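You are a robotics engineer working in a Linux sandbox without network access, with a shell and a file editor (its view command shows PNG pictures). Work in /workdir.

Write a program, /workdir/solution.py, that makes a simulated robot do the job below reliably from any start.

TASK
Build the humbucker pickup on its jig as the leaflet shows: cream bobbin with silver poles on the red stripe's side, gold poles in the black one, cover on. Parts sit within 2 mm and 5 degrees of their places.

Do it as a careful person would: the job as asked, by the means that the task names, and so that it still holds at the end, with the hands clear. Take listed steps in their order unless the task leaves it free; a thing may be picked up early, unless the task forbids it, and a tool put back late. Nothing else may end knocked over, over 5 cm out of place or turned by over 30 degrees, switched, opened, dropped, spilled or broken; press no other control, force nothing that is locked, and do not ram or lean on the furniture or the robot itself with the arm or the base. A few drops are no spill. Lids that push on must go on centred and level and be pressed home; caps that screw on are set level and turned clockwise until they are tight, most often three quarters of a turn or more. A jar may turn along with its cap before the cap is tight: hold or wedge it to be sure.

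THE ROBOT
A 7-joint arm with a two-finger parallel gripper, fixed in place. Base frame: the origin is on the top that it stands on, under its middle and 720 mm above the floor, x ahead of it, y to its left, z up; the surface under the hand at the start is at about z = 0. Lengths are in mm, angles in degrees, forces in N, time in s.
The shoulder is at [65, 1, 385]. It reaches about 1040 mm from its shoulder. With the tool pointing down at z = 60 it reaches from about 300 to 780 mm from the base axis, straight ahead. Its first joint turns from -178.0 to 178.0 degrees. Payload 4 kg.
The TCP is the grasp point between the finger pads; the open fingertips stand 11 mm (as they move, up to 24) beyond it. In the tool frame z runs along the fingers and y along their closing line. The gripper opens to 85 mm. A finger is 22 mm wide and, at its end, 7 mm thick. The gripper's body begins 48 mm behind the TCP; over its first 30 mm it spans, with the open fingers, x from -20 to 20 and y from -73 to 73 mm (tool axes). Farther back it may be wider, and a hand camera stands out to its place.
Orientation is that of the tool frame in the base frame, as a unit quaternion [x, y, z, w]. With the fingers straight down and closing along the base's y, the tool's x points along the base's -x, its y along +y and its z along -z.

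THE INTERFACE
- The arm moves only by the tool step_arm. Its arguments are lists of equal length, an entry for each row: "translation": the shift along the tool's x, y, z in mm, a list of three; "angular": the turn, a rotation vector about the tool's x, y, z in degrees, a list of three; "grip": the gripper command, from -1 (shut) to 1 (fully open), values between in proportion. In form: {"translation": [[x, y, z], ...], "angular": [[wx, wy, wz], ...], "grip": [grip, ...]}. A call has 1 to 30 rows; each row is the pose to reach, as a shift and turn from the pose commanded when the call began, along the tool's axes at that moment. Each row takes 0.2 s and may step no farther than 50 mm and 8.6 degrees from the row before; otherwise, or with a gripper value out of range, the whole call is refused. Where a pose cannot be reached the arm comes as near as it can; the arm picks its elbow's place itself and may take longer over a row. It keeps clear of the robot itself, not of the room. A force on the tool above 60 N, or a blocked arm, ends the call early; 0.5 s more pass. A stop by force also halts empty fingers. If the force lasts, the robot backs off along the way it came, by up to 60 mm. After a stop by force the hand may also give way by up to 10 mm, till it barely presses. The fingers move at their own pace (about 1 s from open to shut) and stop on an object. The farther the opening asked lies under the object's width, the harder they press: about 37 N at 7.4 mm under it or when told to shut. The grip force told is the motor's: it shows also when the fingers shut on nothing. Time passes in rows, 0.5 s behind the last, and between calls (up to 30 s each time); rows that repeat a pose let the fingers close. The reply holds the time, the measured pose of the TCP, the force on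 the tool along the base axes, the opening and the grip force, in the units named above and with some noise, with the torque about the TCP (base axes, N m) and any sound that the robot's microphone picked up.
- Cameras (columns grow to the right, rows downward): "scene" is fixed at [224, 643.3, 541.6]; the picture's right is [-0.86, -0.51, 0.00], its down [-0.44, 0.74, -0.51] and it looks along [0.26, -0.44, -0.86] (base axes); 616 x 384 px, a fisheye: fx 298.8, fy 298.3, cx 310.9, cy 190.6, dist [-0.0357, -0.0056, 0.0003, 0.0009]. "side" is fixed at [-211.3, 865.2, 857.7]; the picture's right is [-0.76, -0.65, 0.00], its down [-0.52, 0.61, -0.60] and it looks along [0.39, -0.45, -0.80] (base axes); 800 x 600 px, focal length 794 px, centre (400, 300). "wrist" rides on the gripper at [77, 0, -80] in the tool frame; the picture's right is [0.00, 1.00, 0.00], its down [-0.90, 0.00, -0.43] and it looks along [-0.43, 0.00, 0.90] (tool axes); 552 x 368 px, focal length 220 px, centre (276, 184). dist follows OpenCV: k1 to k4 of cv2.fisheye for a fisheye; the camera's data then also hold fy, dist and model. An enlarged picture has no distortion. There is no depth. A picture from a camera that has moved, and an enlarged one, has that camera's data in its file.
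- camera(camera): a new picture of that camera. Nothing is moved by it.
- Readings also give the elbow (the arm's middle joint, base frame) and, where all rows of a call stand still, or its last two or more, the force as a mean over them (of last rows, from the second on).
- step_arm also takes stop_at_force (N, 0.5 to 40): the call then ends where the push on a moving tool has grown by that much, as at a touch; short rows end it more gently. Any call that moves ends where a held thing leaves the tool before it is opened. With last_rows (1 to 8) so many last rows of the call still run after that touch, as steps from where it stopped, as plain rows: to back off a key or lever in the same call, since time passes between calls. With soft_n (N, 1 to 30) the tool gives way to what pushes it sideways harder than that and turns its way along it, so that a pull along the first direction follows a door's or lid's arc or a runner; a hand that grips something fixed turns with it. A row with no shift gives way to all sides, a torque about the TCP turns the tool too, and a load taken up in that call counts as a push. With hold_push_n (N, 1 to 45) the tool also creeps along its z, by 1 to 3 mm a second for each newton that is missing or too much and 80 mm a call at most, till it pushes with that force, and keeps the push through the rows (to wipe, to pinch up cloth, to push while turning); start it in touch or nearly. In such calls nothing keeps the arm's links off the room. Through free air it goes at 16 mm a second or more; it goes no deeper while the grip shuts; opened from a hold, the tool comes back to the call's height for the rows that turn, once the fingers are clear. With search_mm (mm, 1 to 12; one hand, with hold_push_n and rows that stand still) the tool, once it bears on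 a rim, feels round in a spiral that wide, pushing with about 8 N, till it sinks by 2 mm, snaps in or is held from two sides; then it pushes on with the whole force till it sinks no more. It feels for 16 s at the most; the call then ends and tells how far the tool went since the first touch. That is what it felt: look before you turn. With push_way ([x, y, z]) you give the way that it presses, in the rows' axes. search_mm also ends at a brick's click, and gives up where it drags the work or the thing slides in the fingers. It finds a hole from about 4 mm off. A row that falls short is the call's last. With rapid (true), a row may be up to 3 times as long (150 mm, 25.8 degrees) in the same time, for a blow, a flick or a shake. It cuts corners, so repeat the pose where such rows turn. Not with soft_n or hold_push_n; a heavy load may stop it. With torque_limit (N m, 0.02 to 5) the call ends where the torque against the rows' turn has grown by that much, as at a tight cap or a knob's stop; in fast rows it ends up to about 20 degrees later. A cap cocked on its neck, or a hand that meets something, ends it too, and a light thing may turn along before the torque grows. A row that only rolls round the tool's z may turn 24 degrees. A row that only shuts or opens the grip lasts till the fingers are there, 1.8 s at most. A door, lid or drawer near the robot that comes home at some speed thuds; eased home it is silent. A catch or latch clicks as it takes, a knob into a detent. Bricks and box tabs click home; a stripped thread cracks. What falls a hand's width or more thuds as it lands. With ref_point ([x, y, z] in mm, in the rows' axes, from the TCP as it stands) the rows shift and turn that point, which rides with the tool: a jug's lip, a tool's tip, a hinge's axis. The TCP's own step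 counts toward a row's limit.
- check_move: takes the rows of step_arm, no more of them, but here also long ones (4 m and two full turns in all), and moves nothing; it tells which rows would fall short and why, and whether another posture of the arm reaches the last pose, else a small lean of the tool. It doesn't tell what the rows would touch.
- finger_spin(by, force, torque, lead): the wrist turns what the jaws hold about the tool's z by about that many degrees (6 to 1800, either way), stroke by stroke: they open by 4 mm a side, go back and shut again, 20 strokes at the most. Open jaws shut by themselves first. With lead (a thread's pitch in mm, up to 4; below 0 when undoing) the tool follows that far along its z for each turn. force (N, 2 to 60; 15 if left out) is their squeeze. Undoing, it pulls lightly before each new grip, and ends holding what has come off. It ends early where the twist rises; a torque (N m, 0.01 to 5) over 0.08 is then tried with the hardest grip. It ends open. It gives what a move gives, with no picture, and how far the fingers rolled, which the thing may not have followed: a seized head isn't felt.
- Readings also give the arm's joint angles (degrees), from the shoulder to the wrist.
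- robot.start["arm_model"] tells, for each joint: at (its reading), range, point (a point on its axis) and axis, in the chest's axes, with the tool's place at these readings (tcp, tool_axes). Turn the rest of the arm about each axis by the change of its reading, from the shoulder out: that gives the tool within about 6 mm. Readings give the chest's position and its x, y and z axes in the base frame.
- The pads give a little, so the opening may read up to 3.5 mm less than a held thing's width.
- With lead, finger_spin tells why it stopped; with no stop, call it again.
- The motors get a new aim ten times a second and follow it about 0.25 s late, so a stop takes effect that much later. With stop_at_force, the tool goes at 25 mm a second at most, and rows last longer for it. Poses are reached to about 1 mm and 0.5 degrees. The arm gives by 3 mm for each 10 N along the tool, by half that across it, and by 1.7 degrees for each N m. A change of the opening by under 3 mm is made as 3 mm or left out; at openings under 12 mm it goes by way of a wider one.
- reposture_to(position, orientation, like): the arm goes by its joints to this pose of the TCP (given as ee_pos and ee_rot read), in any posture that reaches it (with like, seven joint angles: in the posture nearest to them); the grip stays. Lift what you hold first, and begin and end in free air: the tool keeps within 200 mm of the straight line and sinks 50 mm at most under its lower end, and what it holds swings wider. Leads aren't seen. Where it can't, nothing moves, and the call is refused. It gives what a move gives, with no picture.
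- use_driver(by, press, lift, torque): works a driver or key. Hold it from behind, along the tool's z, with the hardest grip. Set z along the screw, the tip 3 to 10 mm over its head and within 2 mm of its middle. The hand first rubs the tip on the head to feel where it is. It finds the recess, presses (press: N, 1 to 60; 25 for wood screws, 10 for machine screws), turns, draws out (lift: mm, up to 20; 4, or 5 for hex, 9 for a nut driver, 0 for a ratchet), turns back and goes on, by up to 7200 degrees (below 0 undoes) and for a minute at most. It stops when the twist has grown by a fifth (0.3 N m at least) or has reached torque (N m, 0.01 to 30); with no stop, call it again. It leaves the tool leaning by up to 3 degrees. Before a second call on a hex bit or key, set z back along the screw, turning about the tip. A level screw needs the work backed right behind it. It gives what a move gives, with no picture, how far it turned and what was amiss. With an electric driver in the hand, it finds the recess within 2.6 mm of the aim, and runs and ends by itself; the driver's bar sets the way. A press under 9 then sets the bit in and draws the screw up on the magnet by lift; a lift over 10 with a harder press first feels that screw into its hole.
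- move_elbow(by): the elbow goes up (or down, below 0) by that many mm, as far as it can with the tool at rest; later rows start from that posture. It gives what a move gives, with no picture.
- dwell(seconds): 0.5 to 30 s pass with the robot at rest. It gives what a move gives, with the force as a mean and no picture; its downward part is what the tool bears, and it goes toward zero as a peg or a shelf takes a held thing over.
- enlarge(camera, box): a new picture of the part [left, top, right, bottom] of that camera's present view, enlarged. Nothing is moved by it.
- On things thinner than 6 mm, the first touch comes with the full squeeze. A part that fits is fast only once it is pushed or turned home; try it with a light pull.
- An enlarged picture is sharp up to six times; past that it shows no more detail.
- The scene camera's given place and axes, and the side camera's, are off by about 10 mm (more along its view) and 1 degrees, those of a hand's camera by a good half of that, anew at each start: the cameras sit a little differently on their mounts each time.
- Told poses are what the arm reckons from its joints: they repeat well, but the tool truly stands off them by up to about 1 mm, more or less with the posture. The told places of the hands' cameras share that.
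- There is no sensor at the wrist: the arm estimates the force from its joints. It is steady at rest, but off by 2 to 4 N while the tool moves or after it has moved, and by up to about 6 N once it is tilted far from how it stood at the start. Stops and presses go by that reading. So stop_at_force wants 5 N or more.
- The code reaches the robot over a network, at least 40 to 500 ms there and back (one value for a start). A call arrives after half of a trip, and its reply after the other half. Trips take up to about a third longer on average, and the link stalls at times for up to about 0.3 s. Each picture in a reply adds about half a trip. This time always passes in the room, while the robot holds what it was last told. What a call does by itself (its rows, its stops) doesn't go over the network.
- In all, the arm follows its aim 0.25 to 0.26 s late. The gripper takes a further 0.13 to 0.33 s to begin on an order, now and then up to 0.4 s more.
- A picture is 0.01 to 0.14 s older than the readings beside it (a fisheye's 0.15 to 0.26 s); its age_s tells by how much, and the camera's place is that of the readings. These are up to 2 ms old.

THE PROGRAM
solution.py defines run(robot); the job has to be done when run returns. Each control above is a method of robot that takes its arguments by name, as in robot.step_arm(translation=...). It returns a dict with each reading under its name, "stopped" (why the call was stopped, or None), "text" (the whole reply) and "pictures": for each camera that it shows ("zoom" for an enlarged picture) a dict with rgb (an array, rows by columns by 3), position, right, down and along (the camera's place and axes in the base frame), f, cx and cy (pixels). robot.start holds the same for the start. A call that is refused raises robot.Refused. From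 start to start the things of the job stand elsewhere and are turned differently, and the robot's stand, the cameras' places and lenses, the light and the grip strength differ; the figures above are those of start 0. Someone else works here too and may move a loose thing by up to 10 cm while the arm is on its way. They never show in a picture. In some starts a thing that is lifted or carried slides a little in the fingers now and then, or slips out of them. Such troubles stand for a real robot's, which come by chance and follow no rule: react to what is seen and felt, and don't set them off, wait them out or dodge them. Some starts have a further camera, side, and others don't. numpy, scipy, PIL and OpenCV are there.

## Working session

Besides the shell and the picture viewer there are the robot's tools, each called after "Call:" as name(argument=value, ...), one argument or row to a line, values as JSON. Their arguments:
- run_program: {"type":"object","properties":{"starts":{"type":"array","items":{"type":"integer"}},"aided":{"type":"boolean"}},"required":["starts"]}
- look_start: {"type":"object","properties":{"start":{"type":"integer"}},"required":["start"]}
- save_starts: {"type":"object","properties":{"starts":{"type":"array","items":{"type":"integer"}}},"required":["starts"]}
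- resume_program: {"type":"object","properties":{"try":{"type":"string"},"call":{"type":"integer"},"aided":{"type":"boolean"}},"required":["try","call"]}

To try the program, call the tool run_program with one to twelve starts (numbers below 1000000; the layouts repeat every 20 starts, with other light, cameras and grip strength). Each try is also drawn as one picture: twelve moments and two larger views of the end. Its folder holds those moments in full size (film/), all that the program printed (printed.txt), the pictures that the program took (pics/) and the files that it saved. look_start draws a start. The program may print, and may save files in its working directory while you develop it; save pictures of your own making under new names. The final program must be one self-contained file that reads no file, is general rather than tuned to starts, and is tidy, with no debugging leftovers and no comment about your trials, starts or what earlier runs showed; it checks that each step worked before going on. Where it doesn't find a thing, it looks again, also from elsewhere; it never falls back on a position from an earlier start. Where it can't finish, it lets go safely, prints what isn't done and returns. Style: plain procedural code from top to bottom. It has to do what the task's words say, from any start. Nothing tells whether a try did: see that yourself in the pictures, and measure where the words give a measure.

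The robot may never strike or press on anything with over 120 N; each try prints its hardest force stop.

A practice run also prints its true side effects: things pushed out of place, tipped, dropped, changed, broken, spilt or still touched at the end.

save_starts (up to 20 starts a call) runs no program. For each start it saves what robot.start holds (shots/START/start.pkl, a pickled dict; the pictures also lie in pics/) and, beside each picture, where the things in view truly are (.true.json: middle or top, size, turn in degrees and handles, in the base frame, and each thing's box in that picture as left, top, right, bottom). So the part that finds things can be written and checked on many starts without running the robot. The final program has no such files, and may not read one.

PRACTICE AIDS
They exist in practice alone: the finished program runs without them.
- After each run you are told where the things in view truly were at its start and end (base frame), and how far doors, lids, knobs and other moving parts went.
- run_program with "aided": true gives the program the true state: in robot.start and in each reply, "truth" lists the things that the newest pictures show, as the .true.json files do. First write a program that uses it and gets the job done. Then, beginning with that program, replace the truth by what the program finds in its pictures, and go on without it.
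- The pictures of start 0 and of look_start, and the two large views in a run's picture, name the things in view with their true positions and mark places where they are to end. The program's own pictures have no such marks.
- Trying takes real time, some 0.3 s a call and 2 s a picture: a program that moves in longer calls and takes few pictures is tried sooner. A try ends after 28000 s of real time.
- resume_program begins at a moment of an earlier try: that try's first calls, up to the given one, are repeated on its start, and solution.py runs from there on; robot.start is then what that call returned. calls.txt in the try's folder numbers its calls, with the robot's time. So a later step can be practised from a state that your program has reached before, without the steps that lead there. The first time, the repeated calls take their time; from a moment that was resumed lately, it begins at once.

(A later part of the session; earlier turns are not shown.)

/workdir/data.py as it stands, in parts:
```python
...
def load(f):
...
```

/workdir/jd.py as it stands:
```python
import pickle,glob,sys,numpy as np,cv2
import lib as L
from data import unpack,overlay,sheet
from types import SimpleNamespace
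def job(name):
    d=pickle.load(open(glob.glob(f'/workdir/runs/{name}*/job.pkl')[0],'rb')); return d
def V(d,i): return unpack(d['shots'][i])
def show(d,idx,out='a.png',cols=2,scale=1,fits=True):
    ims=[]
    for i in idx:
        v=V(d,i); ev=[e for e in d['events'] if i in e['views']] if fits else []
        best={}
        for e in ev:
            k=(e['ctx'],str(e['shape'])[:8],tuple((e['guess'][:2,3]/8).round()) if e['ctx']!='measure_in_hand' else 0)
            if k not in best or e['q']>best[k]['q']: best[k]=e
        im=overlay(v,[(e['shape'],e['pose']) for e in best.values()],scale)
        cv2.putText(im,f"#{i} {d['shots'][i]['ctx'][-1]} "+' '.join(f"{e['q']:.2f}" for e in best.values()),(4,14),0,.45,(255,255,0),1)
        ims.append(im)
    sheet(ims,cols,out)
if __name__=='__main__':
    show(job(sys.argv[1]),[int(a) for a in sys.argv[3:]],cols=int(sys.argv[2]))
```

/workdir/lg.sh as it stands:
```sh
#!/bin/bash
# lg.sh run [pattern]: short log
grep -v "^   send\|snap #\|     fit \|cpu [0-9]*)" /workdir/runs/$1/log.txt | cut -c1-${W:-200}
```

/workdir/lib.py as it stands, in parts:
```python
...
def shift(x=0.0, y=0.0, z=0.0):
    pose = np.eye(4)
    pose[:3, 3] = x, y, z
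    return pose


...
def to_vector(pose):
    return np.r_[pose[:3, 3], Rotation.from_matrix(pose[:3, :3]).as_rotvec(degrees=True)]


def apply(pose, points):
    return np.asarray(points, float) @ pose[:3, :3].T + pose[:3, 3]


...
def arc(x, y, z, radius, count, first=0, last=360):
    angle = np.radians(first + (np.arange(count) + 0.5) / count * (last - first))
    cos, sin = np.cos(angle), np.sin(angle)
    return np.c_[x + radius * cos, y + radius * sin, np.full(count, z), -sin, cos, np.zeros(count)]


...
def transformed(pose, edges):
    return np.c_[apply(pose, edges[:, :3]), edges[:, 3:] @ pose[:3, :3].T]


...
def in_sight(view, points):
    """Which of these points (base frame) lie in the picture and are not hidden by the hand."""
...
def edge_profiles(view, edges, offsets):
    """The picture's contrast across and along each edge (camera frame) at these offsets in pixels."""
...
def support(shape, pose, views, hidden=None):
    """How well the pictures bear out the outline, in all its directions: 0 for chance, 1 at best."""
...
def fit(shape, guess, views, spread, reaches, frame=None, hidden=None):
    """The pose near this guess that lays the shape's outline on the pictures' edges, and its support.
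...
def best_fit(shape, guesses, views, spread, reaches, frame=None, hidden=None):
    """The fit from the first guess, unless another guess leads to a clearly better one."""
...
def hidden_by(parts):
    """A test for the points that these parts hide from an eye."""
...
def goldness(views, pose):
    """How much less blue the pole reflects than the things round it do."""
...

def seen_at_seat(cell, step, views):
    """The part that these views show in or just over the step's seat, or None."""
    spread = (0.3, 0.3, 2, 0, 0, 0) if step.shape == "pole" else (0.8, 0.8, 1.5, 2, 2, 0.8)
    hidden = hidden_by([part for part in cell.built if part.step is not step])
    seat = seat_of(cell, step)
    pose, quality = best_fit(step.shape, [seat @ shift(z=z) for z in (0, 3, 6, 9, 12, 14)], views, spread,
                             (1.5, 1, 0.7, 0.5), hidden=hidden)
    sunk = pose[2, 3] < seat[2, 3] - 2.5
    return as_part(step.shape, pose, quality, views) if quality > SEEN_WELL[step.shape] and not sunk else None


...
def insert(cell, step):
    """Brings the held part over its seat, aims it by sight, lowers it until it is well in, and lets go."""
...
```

Call:
run_program(
  starts=[3],
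)

```text
start 3: the program crashed; ended at 36 s after 14 calls; force stops 0; side effects: none; picture: runs/016_start3/film.png
truly, at the start (base frame, mm): brass baseplate middle [80.0, 255.0, 25.0], turned -90.0 degrees; wound cream bobbin middle [165.0, 226.0, 16.0], turned 31.0 degrees; wound black bobbin middle [225.0, 487.0, 16.0], turned 93.0 degrees; silver pole piece middle [67.0, 649.0, 23.0], turned -90.0 degrees; silver pole piece middle [138.0, 645.0, 19.0], turned 169.0 degrees; silver pole piece middle [117.0, 515.0, 19.0], turned 119.0 degrees; silver pole piece middle [60.0, 408.0, 19.0], turned -40.0 degrees; gold pole piece middle [156.0, 529.0, 19.0], turned 75.0 degrees; gold pole piece middle [67.0, 613.0, 23.0], turned -90.0 degrees; gold pole piece middle [58.0, 499.0, 19.0], turned -61.0 degrees; gold pole piece middle [-16.0, 328.0, 10.0], turned -81.0 degrees; black pickup cover middle [195.0, 595.0, 17.0], turned -90.0 degrees
truly, at the end (base frame, mm): brass baseplate middle [80.0, 255.0, 25.0], turned -90.0 degrees; wound cream bobbin middle [165.0, 226.0, 16.0], turned 31.0 degrees; wound black bobbin middle [225.0, 487.0, 16.0], turned 93.0 degrees; silver pole piece middle [67.0, 649.0, 23.0], turned -90.0 degrees; silver pole piece middle [138.0, 645.0, 19.0], turned 169.0 degrees; silver pole piece middle [117.0, 515.0, 19.0], turned 119.0 degrees; silver pole piece middle [60.0, 408.0, 19.0], turned -40.0 degrees; gold pole piece middle [156.0, 529.0, 19.0], turned 75.0 degrees; gold pole piece middle [67.0, 613.0, 23.0], turned -90.0 degrees; gold pole piece middle [58.0, 499.0, 19.0], turned -61.0 degrees; gold pole piece middle [-16.0, 328.0, 10.0], turned -81.0 degrees; black pickup cover middle [195.0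, 595.0, 17.0], turned -90.0 degrees
Traceback (most recent call last):
  File "solution.py", line 1681, in run
    swing_to(cell, 40)
    ~~~~~~~~^^^^^^^^^^
  File "solution.py", line 1674, in swing_to
    if arm_can(cell, rows):
       ~~~~~~~^^^^^^^^^^^^
  File "solution.py", line 1664, in arm_can
    t = cell.robot.check_move(**as_rows(cell, poses[::-stride][::-1]))["text"]
        ~~~~~~~~~~~~~~~~~~~~~^^^^^^^^^^^^^^^^^^^^^^^^^^^^^^^^^^^^^^^^^
Refused: row 18 goes too far
```

```bash
cd /workdir && cat runs/016_start3/log.txt | cut -c1-330; cat runs/016_start3/calls.txt | cut -c1-150
```

```text
   CHECK [132.9 413.6 340. ] yaw 80.0 tilt 0.0 would fall short: row 10, 11, 12, 13, 14, 15 (row 10: the arm would meet the robot's body; short by 25.0 mm and 7.0 degrees; another posture of the arm reaches the last pose)
   send n67 t17.6 [132.9 413.6 340. ] yaw 80.0 tilt 0.0 err [-0.5  0.7 -1. ] F[0.4, 0.7, 1.5] w85.3 q[103, 20, 31, 97, -11, 66, 11]  
   CHECK [-334.7  143.6  340. ] yaw 160.0 tilt 0.0 would fall short: row 15, 16 (row 15: the arm would meet the robot's body; short by 31.0 mm and 4.0 degrees; another posture of the arm reaches the last pose)
   send n69 t35.4 [-334.7  143.6  340. ] yaw 160.0 tilt 0.0 err [ 0.4 -0.5  0. ] F[0.1, 0.5, 2.2] w85.3 q[146, 20, -19, 96, 7, 65, -7]  
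   CHECK [381.7 270.  340. ] yaw 40.0 tilt 0.0 would fall short: row 8, 13, 14, 15, 16, 17, 18, 19, 20, 21, 22, 23 (row 8: the arm would meet the robot's body; short by 39.0 mm and 5.0 degrees; another posture of the arm reaches the last pose)
1 0.2 s check_move
2 0.5 s check_move
3 5.5 s step_arm
4 10.5 s step_arm
5 15.3 s step_arm
6 17.6 s step_arm
7 17.9 s check_move
8 18.3 s check_move
9 23.1 s step_arm
10 27.9 s step_arm
11 32.8 s step_arm
12 35.4 s step_arm
13 35.7 s check_move
```

```bash
cd /workdir && cat > t11.py <<'E'
from jd import *
import glob,sys
rows=[]
for f in sorted(glob.glob('/workdir/runs/01[135-9]*/job.pkl')+glob.glob('/workdir/runs/02*/job.pkl')):
    d=pickle.load(open(f,'rb')); seen=set(); bob={}
    for e in d['events']:
        if e['ctx']=='fit_jig' and isinstance(e['shape'],list): jig=e['pose']
        if e['shape']=='bobbin' and e['ctx'] in('fit_jig','seen_at_seat') and e['q']>.7:
            y=L.apply(L.inv(jig),e['pose'][:3,3])[1]; bob[y>0]=e['pose']
        if e['ctx']!='seen_at_seat' or e['shape'] not in('pole','bobbin') or len(bob)<2: continue
        key=tuple(e['views'])
        if key in seen: continue
        seen.add(key)
        tr=d['shots'][e['views'][-1]]['truth'] or []
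        if not any('bobbin' in t['name'] for t in tr): continue
        for b in bob:
            for x in L.HOLES_X:
                seat=bob[b]@L.shift(x,0,4.9)
                vs=[V(d,i) for i in e['views']] if 0 else None
                near=[t for t in tr if 'pole' in t['name'] and np.linalg.norm(np.subtract(t['centre'][:2],seat[:2,3]))<5]
                others=[(p,bob[p]@L.shift(xx,0,4.9)) for p in bob for xx in L.HOLES_X]
                others=[s for p,s in others if np.linalg.norm(s-seat)>1 and any('pole' in t['name'] and np.linalg.norm(np.subtract(t['centre'][:2],s[:2,3]))<5 for t in tr)]
                rows.append(dict(run=f.split('/')[-2],f=f,seat=seat,idx=e['views'],black=b,truth=near[0] if near else None,bob=list(bob.values()),others=others))
pickle.dump(rows,open('/tmp/seats.pkl','wb')); print(len(rows),sum(r['truth'] is None for r in rows))
E
python3 t11.py
cat > t12.py <<'E'
from jd import *
rows=pickle.load(open('/tmp/seats.pkl','rb')); out=[]; cur=None
S=SimpleNamespace
for r in rows:
    if r['f']!=cur: d=pickle.load(open(r['f'],'rb')); cur=r['f']; cache={}
    vs=[cache.get(i) or cache.setdefault(i,V(d,i)) for i in r['idx']]
    ring=L.apply(r['seat'],L.arc(0,0,-3,7,12)[:,:3])
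    if not all(L.in_sight(v,ring).all() for v in vs): continue
    hidden=L.hidden_by([S(shape='bobbin',pose=p) for p in r['bob']]+[S(shape='pole',pose=p) for p in r['others']])
    pose,q=L.best_fit('pole',[r['seat']@L.shift(z=z) for z in (0,3,6,9,12,14)],vs,(.3,.3,2,0,0,0),(1.5,1,.7,.5),hidden=hidden)
    top=min(L.support('pole top',pose,[v]) for v in vs)
    out.append((r['run'],r['idx'],r['black'],r['truth'] is not None,len(vs),q,pose[2,3]-r['seat'][2,3],top,L.goldness(vs,pose),r['truth'] and r['truth']['name'][0]))
pickle.dump(out,open('/tmp/seat_out.pkl','wb'))
for n in (1,2):
  for b in (0,1):
    for t in (1,0):
        a=np.array([o[5:9] for o in out if o[4]==n and o[2]==b and o[3]==t])
        if len(a): print('views',n,'black',b,'filled',t,len(a),'q',np.percentile(a[:,0],[0,5,50,95,100]),'z',np.percentile(a[:,1],[0,5,50,95,100]),'top',np.percentile(a[:,2],[0,5,50,95,100]))
E
time python3 t12.py
```

```text
1312 667
views 1 black 0 filled 1 177 q [0.21 0.35 0.68 0.77 0.82] z [-2.19 -1.79 -0.56  0.7   6.79] top [0.22 0.35 0.67 0.75 0.82]
views 1 black 0 filled 0 74 q [0.03 0.19 0.35 0.72 0.78] z [-3.47 -3.37 12.6  13.38 14.09] top [-0.08 -0.    0.    0.72  0.76]
views 1 black 1 filled 1 86 q [0.31 0.73 0.81 0.88 0.9 ] z [-2.61 -2.39 -0.3   0.45  1.19] top [0.31 0.7  0.82 0.89 0.92]
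views 1 black 1 filled 0 187 q [-0.04  0.04  0.27  0.68  0.74] z [-3.47 -3.22 -0.8  13.1  15.23] top [-0.1  -0.01  0.13  0.67  0.74]
views 2 black 0 filled 1 66 q [0.38 0.47 0.65 0.71 0.75] z [-0.96 -0.85 -0.18  0.17  0.6 ] top [0.21 0.36 0.59 0.69 0.72]
views 2 black 0 filled 0 62 q [0.14 0.37 0.73 0.82 0.86] z [-4.11 -3.9  -3.63 -2.1  -1.23] top [-0.12 -0.01  0.69  0.78  0.83]
views 2 black 1 filled 1 59 q [0.51 0.62 0.8  0.86 0.86] z [-2.6  -1.32 -0.05  0.28  0.56] top [0.17 0.42 0.74 0.85 0.87]
views 2 black 1 filled 0 69 q [0.09 0.22 0.53 0.74 0.76] z [-3.83 -3.78 -2.42 -0.79  1.17] top [-0.11 -0.03  0.35  0.69  0.73]
real	0m29.141s
user	0m28.914s
sys	0m0.392s
```

```bash
cd /workdir && cat > t13.py <<'E'
from jd import *
rows=pickle.load(open('/tmp/seats.pkl','rb')); out=pickle.load(open('/tmp/seat_out.pkl','rb'))
bad=[o for o in out if not o[3] and o[5]>.35 and abs(o[6])<2.0]
for o in bad: print(o[:5],np.round(o[5:9],2))
E
python3 t13.py; python3 - <<'E'
import sys; sys.path.insert(0,'/workdir')
from jd import *
d=job('013_start18')
idx=[i for i,s in enumerate(d['shots']) if 'examine' in s['ctx']]; print(idx)
show(d,idx[4:8]+[i for i,s in enumerate(d['shots']) if s['ctx'][-1]=='try_step'][-4:-2],'a.png',2,1.4,fits=False)
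E
```

```text
('011_start7', [37], np.False_, False, 1) [ 0.72 -1.84  0.72  0.88]
('011_start7', [38, 39], np.True_, False, 2) [ 0.42 -1.83  0.1   0.27]
('011_start7', [38, 39], np.True_, False, 2) [ 0.41 -0.77  0.1   0.34]
('011_start9', [47], np.True_, False, 1) [ 0.59 -1.57  0.59  1.24]
('011_start9', [48, 49], np.True_, False, 2) [ 0.67 -1.59  0.58  0.58]
('011_start9', [48, 49], np.True_, False, 2) [0.46 0.02 0.01 0.62]
('013_start12', [35], np.True_, False, 1) [ 0.57 -1.72  0.55  0.99]
('013_start12', [36, 37], np.True_, False, 2) [ 0.37 -1.9   0.1   0.34]
('013_start18', [105, 106], np.True_, False, 2) [ 0.37 -1.79  0.08  0.47]
('013_start2', [35], np.True_, False, 1) [ 0.57 -1.7   0.57  1.14]
('013_start4', [35], np.True_, False, 1) [ 0.58 -1.84  0.56  0.99]
('013_start4', [36, 37], np.True_, False, 2) [ 0.39 -1.72  0.06  0.39]
('013_start5', [43, 44], np.True_, False, 2) [ 0.39 -1.46  0.03  0.42]
('013_start8', [38, 39], np.True_, False, 2) [ 0.43 -1.64  0.06  0.53]
[24, 25, 39, 40, 56, 57, 105, 106, 112, 113]
```

View /workdir/pics/a.png

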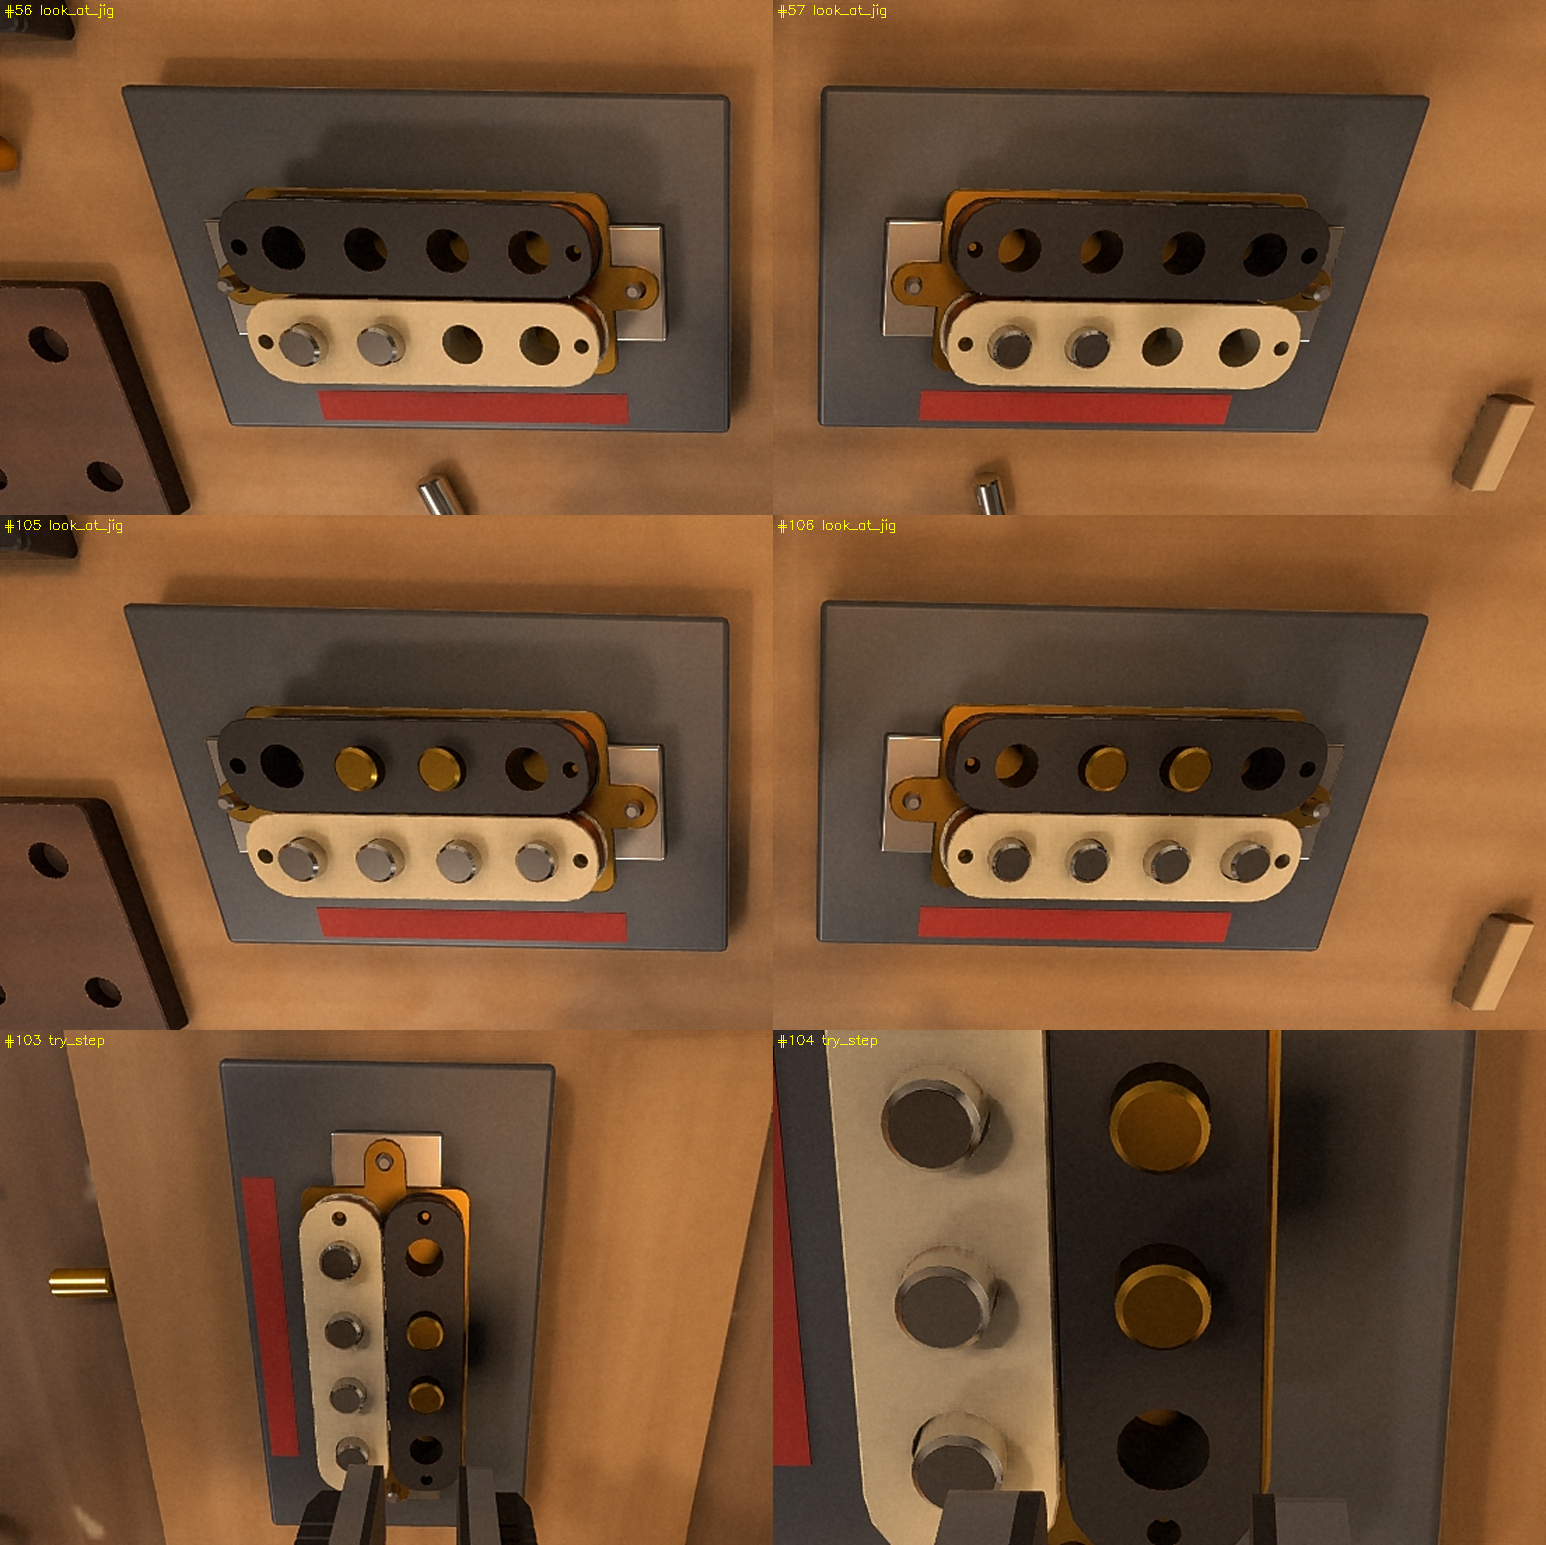

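```bash
cd /workdir && cat > t12.py <<'E'
from jd import *
rows=pickle.load(open('/tmp/seats.pkl','rb')); out=[]; cur=None
S=SimpleNamespace
def contrast(view, pose, edges, offs):
    e=L.transformed(L.inv(view.pose)@pose,edges); k=view.focal[0]/np.median(e[:,2])
    _,_,c,l=L.edge_profiles(view,e,np.array(offs)*k)
    return np.median(np.maximum(c-l,0),axis=0).max()
def far(view,seat,z,r,half=40):
    eye=L.apply(L.inv(seat),view.pose[:3,3]); a=np.degrees(np.arctan2(-eye[1],-eye[0]))
    return L.arc(0,0,z,r,12,a-half,a+half), np.linalg.norm(eye[:2])/eye[2]*4.9
for r in rows:
    if r['f']!=cur: d=pickle.load(open(r['f'],'rb')); cur=r['f']; cache={}
    vs=[cache.get(i) or cache.setdefault(i,V(d,i)) for i in r['idx']]
    ring=L.apply(r['seat'],L.arc(0,0,-3,7,12)[:,:3])
    if not all(L.in_sight(v,ring).all() for v in vs): continue
    v=max(vs,key=lambda v:far(v,r['seat'],0,1)[1])
    e,par=far(v,r['seat'],-4.9,4.9); h=contrast(v,r['seat'],e,np.linspace(-.5,.5,5))
    e,_=far(v,r['seat'],-.3,4.5); p=contrast(v,r['seat'],e,np.linspace(-.8,.8,7))
    out.append((r['run'],r['idx'],r['black'],r['truth'] is not None,len(vs),par,h,p,(p-h)/(p+h+.03)))
pickle.dump(out,open('/tmp/seat_out2.pkl','wb'))
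for n in (1,2):
  for b in (0,1):
    for t in (1,0):
        a=np.array([o[5:9] for o in out if o[4]==n and o[2]==b and o[3]==t and o[5]>1.9]); pc=[0,3,50,97,100]
        if len(a): print('views',n,'black',b,'filled',t,len(a),'par',np.percentile(a[:,0],[0,50]),'hole',np.percentile(a[:,1],pc),'pole',np.percentile(a[:,2],pc),'score',np.percentile(a[:,3],pc))
print([ (o[:5],np.round(o[5:],2)) for o in out if o[5]>1.9 and (o[8]>0)!=o[3]])
E
time python3 t12.py
```

```text
views 1 black 0 filled 1 167 par [1.92 2.57] hole [0.   0.   0.   0.12 0.24] pole [0.   0.01 0.19 0.35 0.51] score [-0.77 -0.37  0.82  0.91  0.93]
views 1 black 0 filled 0 63 par [1.91 3.1 ] hole [0.   0.05 0.46 0.6  0.63] pole [0.   0.   0.   0.04 0.3 ] score [-0.95 -0.95 -0.93 -0.26 -0.03]
views 1 black 1 filled 1 79 par [1.91 2.54] hole [0.   0.   0.01 0.27 0.37] pole [0.01 0.01 0.27 0.36 0.42] score [-0.89 -0.84  0.85  0.91  0.92]
views 1 black 1 filled 0 170 par [1.9  2.74] hole [0.   0.01 0.38 0.73 0.81] pole [0.   0.   0.   0.02 0.04] score [-0.96 -0.95 -0.91 -0.14  0.14]
views 2 black 0 filled 1 66 par [2.74 3.33] hole [0.   0.   0.01 0.08 0.25] pole [0.07 0.09 0.29 0.45 0.57] score [-0.39  0.11  0.88  0.93  0.93]
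views 2 black 0 filled 0 62 par [2.45 3.29] hole [0.2  0.23 0.55 0.66 0.71] pole [0.   0.   0.   0.01 0.02] score [-0.96 -0.95 -0.94 -0.88 -0.8 ]
views 2 black 1 filled 1 59 par [2.54 3.29] hole [0.   0.   0.01 0.21 0.28] pole [0.02 0.05 0.27 0.35 0.37] score [-0.76 -0.53  0.83  0.91  0.91]
views 2 black 1 filled 0 69 par [2.22 3.1 ] hole [0.01 0.12 0.46 0.75 0.8 ] pole [0.   0.   0.   0.1  0.18] score [-0.96 -0.95 -0.91 -0.3  -0.07]
[(('011_start0', [52], np.False_, True, 1), array([ 2.48,  0.04,  0.02, -0.23])), (('011_start0', [57], np.False_, True, 1), array([ 2.46,  0.05,  0.02, -0.31])), (('011_start0', [62], np.True_, True, 1), array([ 2.74,  0.24,  0.01, -0.84])), (('011_start0', [67], np.True_, True, 1), array([ 2.1 ,  0.24,  0.08, -0.46])), (('011_start0', [67], np.True_, True, 1), array([ 2.74,  0.26,  0.01, -0.83])), (('011_start0', [72], np.True_, True, 1), array([ 2.04,  0.25,  0.04, -0.66])), (('011_start0', [77], np.True_, True, 1), array([ 2.64,  0.13,  0.11, -0.07])), (('011_start0', [78, 79], np.False_, True, 2), array([ 2.82,  0.25,  0.1 , -0.39])), (('011_start0', [78, 79], np.False_, True, 2), array([ 3.37,  0.11,  0.07, -0.21])), (('011_start0', [78, 79], np.True_, True, 2), array([ 3.2 ,  0.21,  0.09, -0.38])), (('011_start0', [78, 79], np.True_, True, 2), array([ 2.89,  0.21,  0.08, -0.41])), (('011_start0', [78, 79], np.True_, True, 2), array([ 3.48,  0.2 ,  0.12, -0.22])), (('011_start13', [44], np.False_, True, 1), array([ 2.85,  0.07,  0.02, -0.36])), (('011_start13', [78], np.False_, True, 1), array([ 2.86,  0.12,  0.04, -0.45])), (('011_start13', [90], np.False_, True, 1), array([ 2.91,  0.05,  0.04, -0.07])), (('011_start13', [95], np.True_, False, 1), array([4.51, 0.  , 0.01, 0.14])), (('011_start13', [100], np.False_, True, 1), array([ 3.75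,  0.01,  0.01, -0.  ])), (('011_start13', [100], np.True_, False, 1), array([3.61, 0.01, 0.01, 0.02])), (('011_start7', [113], np.False_, True, 1), array([ 2.5 ,  0.18,  0.01, -0.77])), (('011_start7', [126], np.False_, True, 1), array([ 2.52,  0.05,  0.01, -0.36])), (('011_start7', [145], np.False_, True, 1), array([ 2.45,  0.08,  0.01, -0.56])), (('011_start7', [179], np.True_, True, 1), array([ 2.38,  0.28,  0.06, -0.58])), (('011_start7', [184], np.True_, True, 1), array([ 2.41,  0.24,  0.01, -0.85])), (('011_start7', [189], np.False_, True, 1), array([ 2.57,  0.03,  0.01, -0.34])), (('011_start7', [189], np.True_, True, 1), array([ 2.39,  0.08,  0.01, -0.64])), (('011_start7', [190, 191], np.True_, True, 2), array([ 2.77,  0.28,  0.02, -0.76])), (('011_start7', [190, 191], np.True_, True, 2), array([ 3.38,  0.21,  0.06, -0.48])), (('011_start9', [64], np.False_, True, 1), array([ 2.55,  0.24,  0.06, -0.54])), (('011_start9', [64], np.True_, False, 1), array([2.56, 0.  , 0.  , 0.03])), (('011_start9', [69], np.False_, True, 1), array([ 2.56,  0.18,  0.02, -0.71])), (('011_start9', [69], np.True_, False, 1), array([2.58, 0.  , 0.01, 0.03])), (('011_start9', [79], np.True_, True, 1), array([ 2.39,  0.28,  0.18, -0.22])), (('011_start9', [84], np.False_, True, 1), array([ 2.61,  0.06,  0.02, -0.37])), (('011_start9', [84], np.True_, True, 1), array([ 2.34,  0.37,  0.01, -0.89])), (('011_start9', [89], np.True_, True, 1), array([ 2.33,  0.23,  0.01, -0.84])), (('011_start9', [90, 91], np.True_, True, 2), array([ 3.46,  0.21,  0.03, -0.67])), (('013_start2', [68], np.False_, True, 1), array([ 2.28,  0.  ,  0.  , -0.03]))]
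real	0m1.909s
user	0m1.654s
sys	0m0.377s
```

```bash
cd /workdir && for s in 15 5 6 19 2; do echo "=== $s"; W=170 ./lg.sh 013_start$s | grep -n "^ *!\|^> try_step\|END" | grep -B1 "!\|END" | grep -v "^--\|! try_step"; done; grep -c CHECK runs/013_*/log.txt
```

```text
=== 15
107:> try_step t221.3 silver pole
113: ! insert: a move was stopped: stopped in row 13: the held thing left the tool; the commanded pose is now the measured one
189:> try_step t357.6 silver pole
206: ! insert: the jig is not where it was
295:> try_step t541.3 silver pole
306: ! insert: the jig is not where it was
350:> try_step t618.4 gold pole
390:> try_step t657.2 gold pole
401: ! insert: the jig is not where it was
420:> try_step t701.3 gold pole
431: ! insert: the jig is not where it was
455:> try_step t750.8 gold pole
461: ! insert: a move was stopped: stopped in row 6: the held thing left the tool; the commanded pose is now the measured one
472:> try_step t778.1 gold pole
483: ! insert: the jig is not where it was
502:> try_step t820.3 gold pole
508: ! insert: a move was stopped: stopped in row 11: the held thing left the tool; the commanded pose is now the measured one
652:> try_step t1077.5 cover
678:END t 1118.1 cpu 94 built 12 shots 180
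=== 5
314:> try_step t571.3 gold pole
356:> try_step t607.2 cover
382:END t 650.0 cpu 62 built 12 shots 110
=== 6
43:> try_step t137.1 cream bobbin
48: ! pick: the cream bobbin is not in the fingers
301:> try_step t571.0 cover
327:END t 618.0 cpu 54 built 12 shots 97
=== 19
166:> try_step t363.9 silver pole
170:  ! confirm: the silver pole is not where it was seen
171: ! pick: the silver pole is not where it was seen
257:> try_step t543.9 silver pole
262: ! pick: the fingers met something on their way to the silver pole
408:> try_step t805.6 cover
434:END t 851.1 cpu 58 built 12 shots 118
=== 2
273:> try_step t480.6 cover
299:END t 524.5 cpu 44 built 12 shots 93
runs/013_start1/log.txt:0
runs/013_start10/log.txt:1
runs/013_start12/log.txt:1
runs/013_start15/log.txt:1
runs/013_start18/log.txt:0
runs/013_start19/log.txt:0
runs/013_start2/log.txt:0
runs/013_start3/log.txt:211
runs/013_start4/log.txt:1
runs/013_start5/log.txt:0
runs/013_start6/log.txt:0
runs/013_start8/log.txt:0
```

```bash
cd /workdir && grep -n "jig False" -B12 runs/013_start15/log.txt | grep "snap\|fit \(jig\|assembly\)\|jig False\|plan" | cut -c1-170 | head -60; grep -n "jig False" runs/013_*/log.txt | cut -d: -f1 | uniq -c
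```

```text
602-   snap #64 ['insert'] f378
604-     fit assembly #[64] q0.80 moved [ 0.17 -0.23  0.    0.    0.    0.  ]
605-     fit jig #[64] q0.52 moved [-0.36  0.06  0.    0.    0.   -0.03]
606:    jig False [  99.9 -425.6    0. ] yaw 135.2 tilt 0.0  | off truth [ 0.9 -1.6 -0. ] yaw 135.0 tilt 0
610-   snap #65 ['clear_up'] f378
612-     fit assembly #[65] q0.83 moved [ 0.2  -0.19  0.    0.    0.    0.01]
613-     fit jig #[65] q0.51 moved [-0.51  0.07  0.    0.    0.   -0.03]
614:    jig False [  99.9 -425.6    0. ] yaw 135.2 tilt 0.0  | off truth [ 0.9 -1.6 -0. ] yaw 135.0 tilt 0
976-   snap #89 ['insert'] f338
978-     fit assembly #[89] q0.77 moved [-0.36 -0.02  0.    0.    0.    0.01]
979-     fit jig #[89] q0.53 moved [-0.28  0.02  0.    0.    0.   -0.05]
980:    jig False [  99.7 -425.7    0. ] yaw 135.2 tilt 0.0  | off truth [ 0.7 -1.7 -0. ] yaw 135.0 tilt 0
984-   snap #90 ['clear_up'] f338
986-     fit assembly #[90] q0.77 moved [-0.36 -0.06  0.    0.    0.   -0.  ]
987-     fit jig #[90] q0.54 moved [-0.14  0.03  0.    0.    0.   -0.05]
988:    jig False [  99.7 -425.7    0. ] yaw 135.2 tilt 0.0  | off truth [ 0.7 -1.7 -0. ] yaw 135.0 tilt 0
1189-   snap #105 ['try_step'] f500
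1191-     fit assembly #[105] q0.67 moved [ 0.47 -0.28  0.    0.    0.    0.21]
1192-     fit assembly #[105] q0.60 moved [ 1.82 -0.32  0.    0.    0.    0.16]
1193-     fit assembly #[105] q0.73 moved [-1.16 -0.31  0.    0.    0.    0.2 ]
1194-     fit jig #[105] q0.48 moved [-0.19 -0.04  0.    0.    0.    0.08]
1195:    jig False [  99.7 -425.5    0. ] yaw 134.9 tilt 0.0  | off truth [ 0.7 -1.5 -0. ] yaw 135.0 tilt 0
1310-   snap #110 ['insert'] f416
1312-     fit assembly #[110] q0.69 moved [-0.62 -0.54  0.    0.    0.    0.03]
1313-     fit jig #[110] q0.54 moved [-0.09 -0.07  0.    0.    0.    0.03]
1314:    jig False [  98.9 -425.3    0. ] yaw 135.1 tilt 0.0  | off truth [-0.1 -1.3 -0. ] yaw 135.0 tilt 0
1410-   snap #118 ['insert'] f415
1412-     fit assembly #[118] q0.68 moved [-0.16 -0.05  0.    0.    0.    0.06]
1413-     fit assembly #[118] q0.59 moved [ 1.13 -0.1   0.    0.    0.   -0.06]
1414-     fit assembly #[118] q0.45 moved [-0.47 -0.12  0.    0.    0.   -0.03]
1415-     fit jig #[118] q0.48 moved [-0.2  -0.08  0.    0.    0.    0.02]
1416:    jig False [  99.7 -425.3    0. ] yaw 135.1 tilt 0.0  | off truth [ 0.7 -1.3 -0. ] yaw 135.0 tilt 0
1420-   snap #119 ['clear_up'] f415
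1422-     fit assembly #[119] q0.68 moved [-0.18 -0.02  0.    0.    0.    0.02]
1423-     fit jig #[119] q0.51 moved [-0.04 -0.07  0.    0.    0.    0.01]
1424:    jig False [  99.7 -425.3    0. ] yaw 135.1 tilt 0.0  | off truth [ 0.7 -1.3 -0. ] yaw 135.0 tilt 0
1535-    plan {'cost': 0.0, 'yaw': 180.0, 'play': 4.0} goal [  97.8 -439.7   71.8] yaw -45.5 tilt 0.0
1537-   snap #130 ['measure_in_hand'] f1070
1540-   snap #131 ['insert'] f417
1542-     fit assembly #[131] q0.69 moved [-0.59 -0.48  0.    0.    0.   -0.01]
1543-     fit jig #[131] q0.54 moved [-0.11 -0.06  0.    0.    0.    0.02]
1544:    jig False [  98.9 -425.3    0. ] yaw 135.1 tilt 0.0  | off truth [-0.1 -1.3 -0. ] yaw 135.0 tilt 0
      9 runs/013_start15/log.txt
      1 runs/013_start18/log.txt
```

```bash
cd /workdir && python3 jd.py 013_start15 2 64 89 105 118; grep -h "fit jig" runs/013_*/log.txt | sed 's/.* q\([-0-9.]*\) .*/\1/' | sort -n | awk '{a[NR]=$1} END{print a[1],a[int(NR*.02)],a[int(NR*.05)],a[int(NR*.2)],a[int(NR*.5)],a[NR]}'
```

```text
0.00 0.52 0.61 0.84 0.94 0.97
```

View /workdir/pics/a.png

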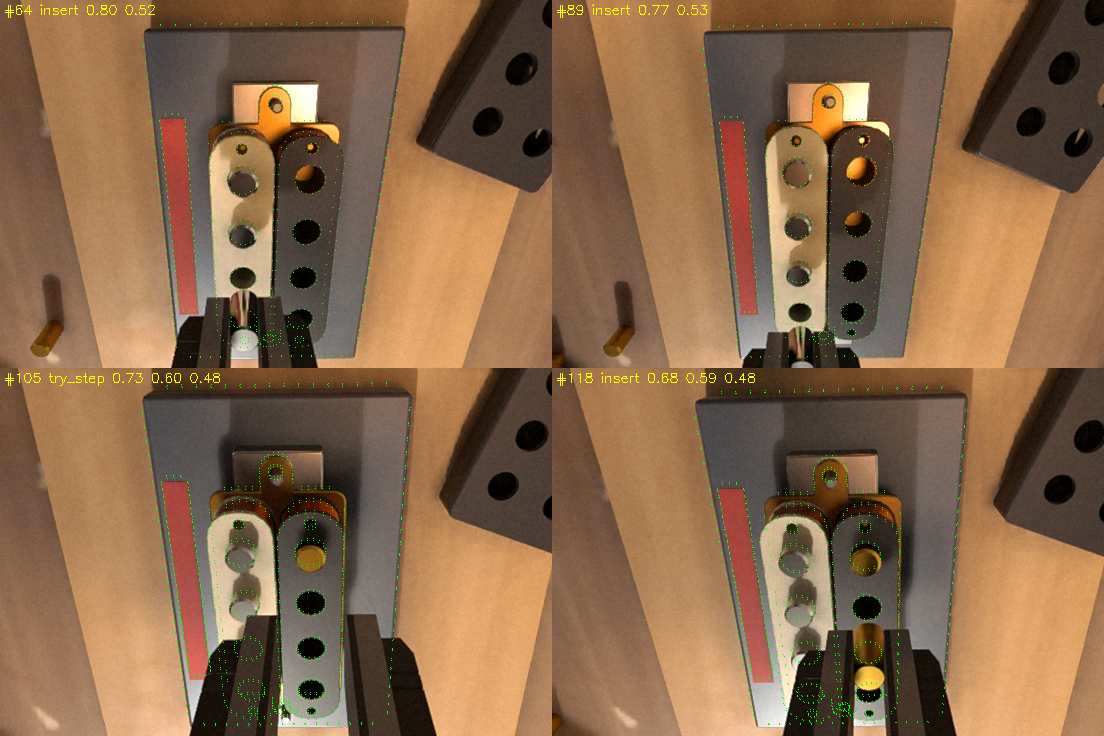

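```bash
cd /workdir && grep -h "^station" runs/013_*/log.txt | sed 's/.*mount//' | cut -c1-120; cat > t14.py <<'E'
from jd import *
import glob
for f in sorted(glob.glob('/workdir/runs/013*/job.pkl')):
    d=pickle.load(open(f,'rb')); out=[]
    for e in d['events']:
        if e['ctx']=='fit_jig' and isinstance(e['shape'],list) and len(e['views'])==1 and len(e['shape'])==4 and e['q']>.6:
            v=V(d,e['views'][0]); hid=L.hidden_by([SimpleNamespace(shape=s,pose=e['pose']@p) for s,p in e['shape'][1:]])
            fr=e['pose']@L.shift(z=40)
            p,q=L.fit(e['shape'],e['pose'],[v],(2,2,3,1,1,1),(2,1.5,1,.7,.5,.4),fr,hid)
            out.append(np.r_[L.to_vector(L.inv(fr)@p@L.shift(z=40)),e['q'],q,L.support('jig',p,[v],hid)])
    if out: a=np.array(out); print(f.split('/')[-2],len(a),np.median(a,0),'sd',a.std(0)[:5],'min',a[:,8].min().round(2))
E
python3 t14.py
```

```text
 [ 0.52  2.73  5.95 -0.21 -0.51  0.04]  | off truth [-0.3  0.6  0. ] yaw 45.0 tilt 0
 [ -1.87   1.21 -13.68  -0.14  -0.51   0.42]  | off truth [-1.  -0.6  0. ] yaw 180.0 tilt 0
 [ 1.37  0.75 11.05  0.3   0.37 -0.87]  | off truth [-0.2  0.5 -0. ] yaw -135.0 tilt 0
 [ 0.72 -6.9   9.2  -0.08 -0.41  0.64]  | off truth [-0.4 -0.5 -0. ] yaw 135.0 tilt 0
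 [  4.27   1.49 -11.31   0.25   0.47  -0.83]  | off truth [ 1.3 -0.3 -0. ] yaw -90.0 tilt 0
 [-5.21 -3.27  6.68 -0.12 -0.79 -0.11]  | off truth [ 0.3 -0.2 -0. ] yaw 135.0 tilt 0
 [  0.43   6.42 -15.21  -0.13   0.24  -0.11]  | off truth [ 0.6  0.1 -0. ] yaw 135.0 tilt 0
 [-0.28  3.69  1.37 -0.28 -0.32  0.28]  | off truth [ 0.2  0.  -0. ] yaw -135.0 tilt 0
 [ 1.96 -2.71 -5.46  0.43  0.26  0.38]  | off truth [-0.3 -0.9  0. ] yaw -90.0 tilt 0
 [-1.72 -0.9  -2.21  0.71  0.05 -0.04]  | off truth [0.3 0.2 0. ] yaw 180.0 tilt 0
 [-1.12 -2.54 -3.54 -0.36  0.38  0.01]  | off truth [-0.9  0.7 -0. ] yaw -135.0 tilt 0
013_start1 19 [ 0.   -0.12 -0.2   0.33  0.26  0.    0.78  0.71  0.93] sd [0.49 0.2  0.5  0.23 0.22] min 0.74
013_start10 20 [ 0.22  0.36 -0.55 -0.99 -0.12  0.08  0.75  0.78  0.9 ] sd [0.52 0.32 0.38 0.65 0.38] min 0.65
013_start12 16 [ 0.25 -0.06 -0.5   0.08 -0.28 -0.08  0.8   0.76  0.92] sd [0.32 0.22 0.43 0.25 0.27] min 0.63
013_start15 29 [ 0.37 -0.16 -0.43 -0.13 -0.37 -0.    0.77  0.71  0.88] sd [0.66 0.16 0.61 0.41 0.43] min 0.56
013_start18 23 [ 0.13  0.16 -0.72 -0.5   0.16  0.02  0.76  0.76  0.91] sd [0.47 0.3  0.62 0.66 0.23] min 0.0
013_start19 16 [ 0.06 -0.06  0.19  0.46  0.23  0.01  0.83  0.8   0.95] sd [0.12 0.11 0.3  0.23 0.17] min 0.74
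013_start2 18 [ 0.2   0.04 -0.51  0.03 -0.01  0.02  0.82  0.79  0.95] sd [0.25 0.15 0.35 0.26 0.34] min 0.7
013_start4 16 [ 0.09 -0.18 -0.35  0.4   0.1  -0.04  0.82  0.8   0.95] sd [0.08 0.14 0.2  0.34 0.12] min 0.87
013_start5 17 [ 0.09  0.16 -0.3  -0.38 -0.16 -0.01  0.81  0.79  0.93] sd [0.35 0.27 0.51 0.45 0.17] min 0.85
013_start6 16 [ 0.25 -0.26 -0.53  0.66 -0.31  0.01  0.8   0.78  0.93] sd [0.37 0.09 0.42 0.21 0.37] min 0.63
013_start8 16 [ 0.3   0.51 -0.65 -0.97 -0.27 -0.01  0.7   0.72  0.9 ] sd [0.41 0.21 0.3  0.3  0.32] min 0.58
```

```bash
cd /workdir && grep -n -B14 -A3 "! pick: the cream bobbin is not" runs/013_start6/log.txt runs/013_start18/log.txt | cut -d- -f3- | cut -c1-210; W=200 ./lg.sh 013_start6 | sed -n 49,72p | grep -v "pole\|cover\|black"; W=200 ./lg.sh 013_start18 | sed -n '38,75p' | grep "cream" | head -4; grep -n -B14 -A3 "! pick: the fingers met" runs/013_start19/log.txt | cut -c1-230
```

```text
    at seat [-0.11  0.42 -0.4  -0.08  0.42  0.12] baseplate q0.70 [ 470.4 -180.    32. ] yaw -179.8 tilt 0.4 | off truth [ 0.4  0.  -5.6] yaw -180.0 tilt 0
> try_step t137.1 cream bobbin
 > pick t137.1 cream bobbin cream bobbin
   send n4 t140.0 [ 546.9 -133.1  125. ] yaw -90.0 tilt 0.0 err [ 0.1 -0.1  0.1] F[1.1, 0.3, 0.6] w30.9 q[6, 50, 35, 95, -37, 47, -44]  
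   send n24 t147.2 [ 305.4 -195.5   73.2] yaw 0.4 tilt 0.0 err [-0.1  0.5 -0.2] F[0.8, -1.4, 1.4] w30.9 q[-38, 42, 1, 132, -9, 5, 48]  
    plan {'cost': 0.3, 'regrasp': False, 'opening': 31.0} goal [ 305.4 -195.5   39.2] yaw 0.4 tilt 0.0
  > confirm t147.2 cream bobbin
   snap #26 ['confirm'] f588
     fit bobbin #[26] q0.94 moved [ 0.   -1.09  0.    0.    0.   -0.37]
    confirmed cream bobbin q0.94 [ 305.4 -194.4   23.2] yaw -179.9 tilt 0.0 | off truth [0.4 0.6 0.1] yaw 180.0 tilt 0
   send n2 t148.8 [ 305.4 -194.4   73.2] yaw 0.1 tilt 0.0 err [ 0.4 -0.1 -0.1] F[0.1, -1.1, 0.9] w30.9 q[-37, 42, 1, 132, -9, 5, 47]  
   send n13 t152.2 [ 305.4 -194.4   39.2] yaw 0.1 tilt 0.0 err [0.2 0.1 0.1] F[0.9, -0.9, 1.0] w30.9 q[-38, 49, 0, 132, -9, -1, 47] {'stop_at_force': 7} 
   send n4 t154.2 [ 305.4 -194.4   39.2] yaw 0.1 tilt 0.0 err [0.2 0.1 0.2] F[1.5, -1.4, 0.5] w20.7 q[-38, 48, 0, 132, -8, -1, 47]  
   send n5 t155.8 [ 305.5 -194.4   69.2] yaw 0.1 tilt 0.1 err [0.1 0.2 0.5] F[0.5, -0.6, 0.1] w12.2 q[-38, 43, 1, 132, -8, 5, 47]  stopped in row 5: the held thing left the tool; the commanded pose is now the m
runs/013_start6/log.txt:135: ! pick: the cream bobbin is not in the fingers
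! try_step: the cream bobbin is not in the fingers
> clear_up t155.8 cream bobbin
 > let_go t155.8

    at seat [-0.53  0.2  -0.68  0.35 -0.22 -0.12] baseplate q0.73 [231.6 470.   31.7] yaw -90.3 tilt 0.4 | off truth [ 1.6 -0.  -5.8] yaw -90.0 tilt 0
> try_step t133.0 cream bobbin
 > pick t133.0 cream bobbin cream bobbin
   send n4 t135.9 [184.5 392.8 125.1] yaw -0.1 tilt 0.0 err [0.3 0.1 0.2] F[0.4, 1.1, 0.2] w30.8 q[74, 39, 2, 113, -3, 28, -70]  
   send n17 t141.1 [305.9 229.3  73.2] yaw 25.1 tilt 0.0 err [-0.4 -0.3  0.9] F[-0.5, -0.5, -0.4] w30.8 q[40, 43, -3, 128, 13, 10, -30]  
    plan {'cost': 0.1, 'regrasp': False, 'opening': 31.0} goal [305.9 229.3  39.2] yaw 25.1 tilt 0.0
  > confirm t141.1 cream bobbin
   snap #26 ['confirm'] f621
     fit bobbin #[26] q0.94 moved [ 0.58 -0.11  0.    0.    0.    0.03]
    confirmed cream bobbin q0.97 [306.5 229.4  23.2] yaw 25.1 tilt 0.0 | off truth [ 1.5 -0.6  0.1] yaw -155.0 tilt 0
   send n2 t142.7 [306.5 229.4  73.2] yaw 25.1 tilt 0.0 err [ 0.5 -0.   0.9] F[-0.2, -1.0, 0.0] w30.8 q[40, 43, -3, 128, 13, 10, -30]  
   send n13 t146.1 [306.5 229.4  39.2] yaw 25.1 tilt 0.0 err [ 0.2 -0.1  0.7] F[-0.5, 0.3, 0.0] w30.8 q[42, 49, -1, 128, 13, 4, -30] {'stop_at_force': 7} 
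   send n4 t148.3 [306.5 229.4  39.3] yaw 25.1 tilt 0.0 err [ 0.1 -0.2  0.5] F[-0.3, 0.2, 0.0] w20.7 q[42, 49, -1, 128, 13, 4, -30]  
   send n5 t150.0 [306.5 229.4  69.4] yaw 25.1 tilt 0.0 err [ 0.4 -0.3  0.3] F[0.4, -0.5, -2.2] w11.5 q[40, 44, -3, 128, 13, 9, -30]  stopped in row 5: the held thing left the tool; the commanded pose is now th
runs/013_start18/log.txt:129: ! pick: the cream bobbin is not in the fingers
! try_step: the cream bobbin is not in the fingers
> clear_up t150.0 cream bobbin
 > let_go t150.0
! try_step: the cream bobbin is not in the fingers
> clear_up t155.8 cream bobbin
 > let_go t155.8
 > look_for t159.8 cream bobbin
  > look_closely t159.8 bobbin
   > inspect t159.8
    loose cream bobbin q0.96 [ 304.3 -188.4   23.2] yaw -179.6 tilt 0.0 | off truth [ 0.3 -0.4  0.1] yaw -180.0 tilt 0
> try_step t169.2 cream bobbin
 > pick t169.2 cream bobbin cream bobbin
    plan {'cost': 1.7, 'regrasp': False, 'opening': 31.0} goal [ 292.3 -188.5   42.2] yaw 0.4 tilt 0.0
  > confirm t182.4 cream bobbin
    confirmed cream bobbin q0.96 [ 304.4 -187.9   23.2] yaw -179.7 tilt 0.0 | off truth [0.4 0.1 0.1] yaw -180.0 tilt 0
 > insert t191.4 cream bobbin
    plan {'cost': 0.0, 'yaw': 180.0, 'play': -3.0} goal [ 458.5 -168.4   62.9] yaw 0.0 tilt 0.1
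> try_step t133.0 cream bobbin
 > pick t133.0 cream bobbin cream bobbin
  > confirm t141.1 cream bobbin
    confirmed cream bobbin q0.97 [306.5 229.4  23.2] yaw 25.1 tilt 0.0 | off truth [ 1.5 -0.6  0.1] yaw -155.0 tilt 0
731-    plan {'cost': 6.2, 'regrasp': True, 'opening': 24.5} goal [ -17.2 -334.5   34. ] yaw -38.8 tilt 50.0
732-   send n4 t556.5 [ -17.2 -334.5   68. ] yaw -38.9 tilt 50.0 err [ 0.3 -0.1 -0.3] F[-0.2, -0.9, 2.6] w24.4 q[-170, 71, -33, 126, -59, 16, 173]  
733-  > confirm t556.5 silver pole
734-   snap #76 ['confirm'] f1321
735-     fit pole #[76] q0.51 moved [ 0.   -1.72  0.38  4.83  0.   -0.  ]
736-     fit pole #[76] q0.51 moved [ 0.   -0.49  1.93  4.92  0.   -0.  ]
737-     fit pole #[76] q0.29 moved [ 0.   -0.2  -1.    0.51 -0.   -0.  ]
738-     fit pole #[76] q0.51 moved [ 0.   -0.17 -0.87  4.82  0.   -0.  ]
739-     fit pole #[76] q0.29 moved [ 0.   -0.35  1.41  0.29  0.   -0.  ]
740-     fit pole #[76] q0.51 moved [ 0.   -0.   -0.01  0.   -0.   -0.  ]
741-    confirmed silver pole q0.54 [ -11.4 -336.9   13.8] yaw 136.3 tilt 0.0 LYING | off truth [-1.5  0.5 -0.2] yaw -135.0 tilt 90
742-   send n2 t558.4 [ -16.1 -332.5   68. ] yaw -43.7 tilt 50.0 err [-1.4 -1.   0.2] F[-0.3, -0.2, 3.5] w24.4 q[-175, 75, -39, 129, -63, 8, 176]  
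743-   send n14 t559.7 [ -16.1 -332.5   30.5] yaw -43.7 tilt 50.0 err [-1.8 -1.7 31.5] F[-0.7, 0.6, 4.8] w24.4 q[-175, 76, -39, 128, -62, 8, 176] {'stop_at_force': 7} 
744-   send n5 t561.5 [ -16.1 -332.5   68. ] yaw -43.7 tilt 50.0 err [-1.5 -2.  32.5] F[1.0, 0.2, 1.3] w24.4 q[-176, 69, -41, 130, -56, 11, 165]  
745: ! pick: the fingers met something on their way to the silver pole
746-! try_step: the fingers met something on their way to the silver pole
747-> clear_up t561.5 silver pole
748-   send n3 t562.9 [ -16.1 -332.5  110. ] yaw -43.7 tilt 50.0 err [-2.4 -2.4 32. ] F[-0.1, 1.0, 3.1] w24.4 q[-174, 60, -40, 132, -55, 17, 160]  
```

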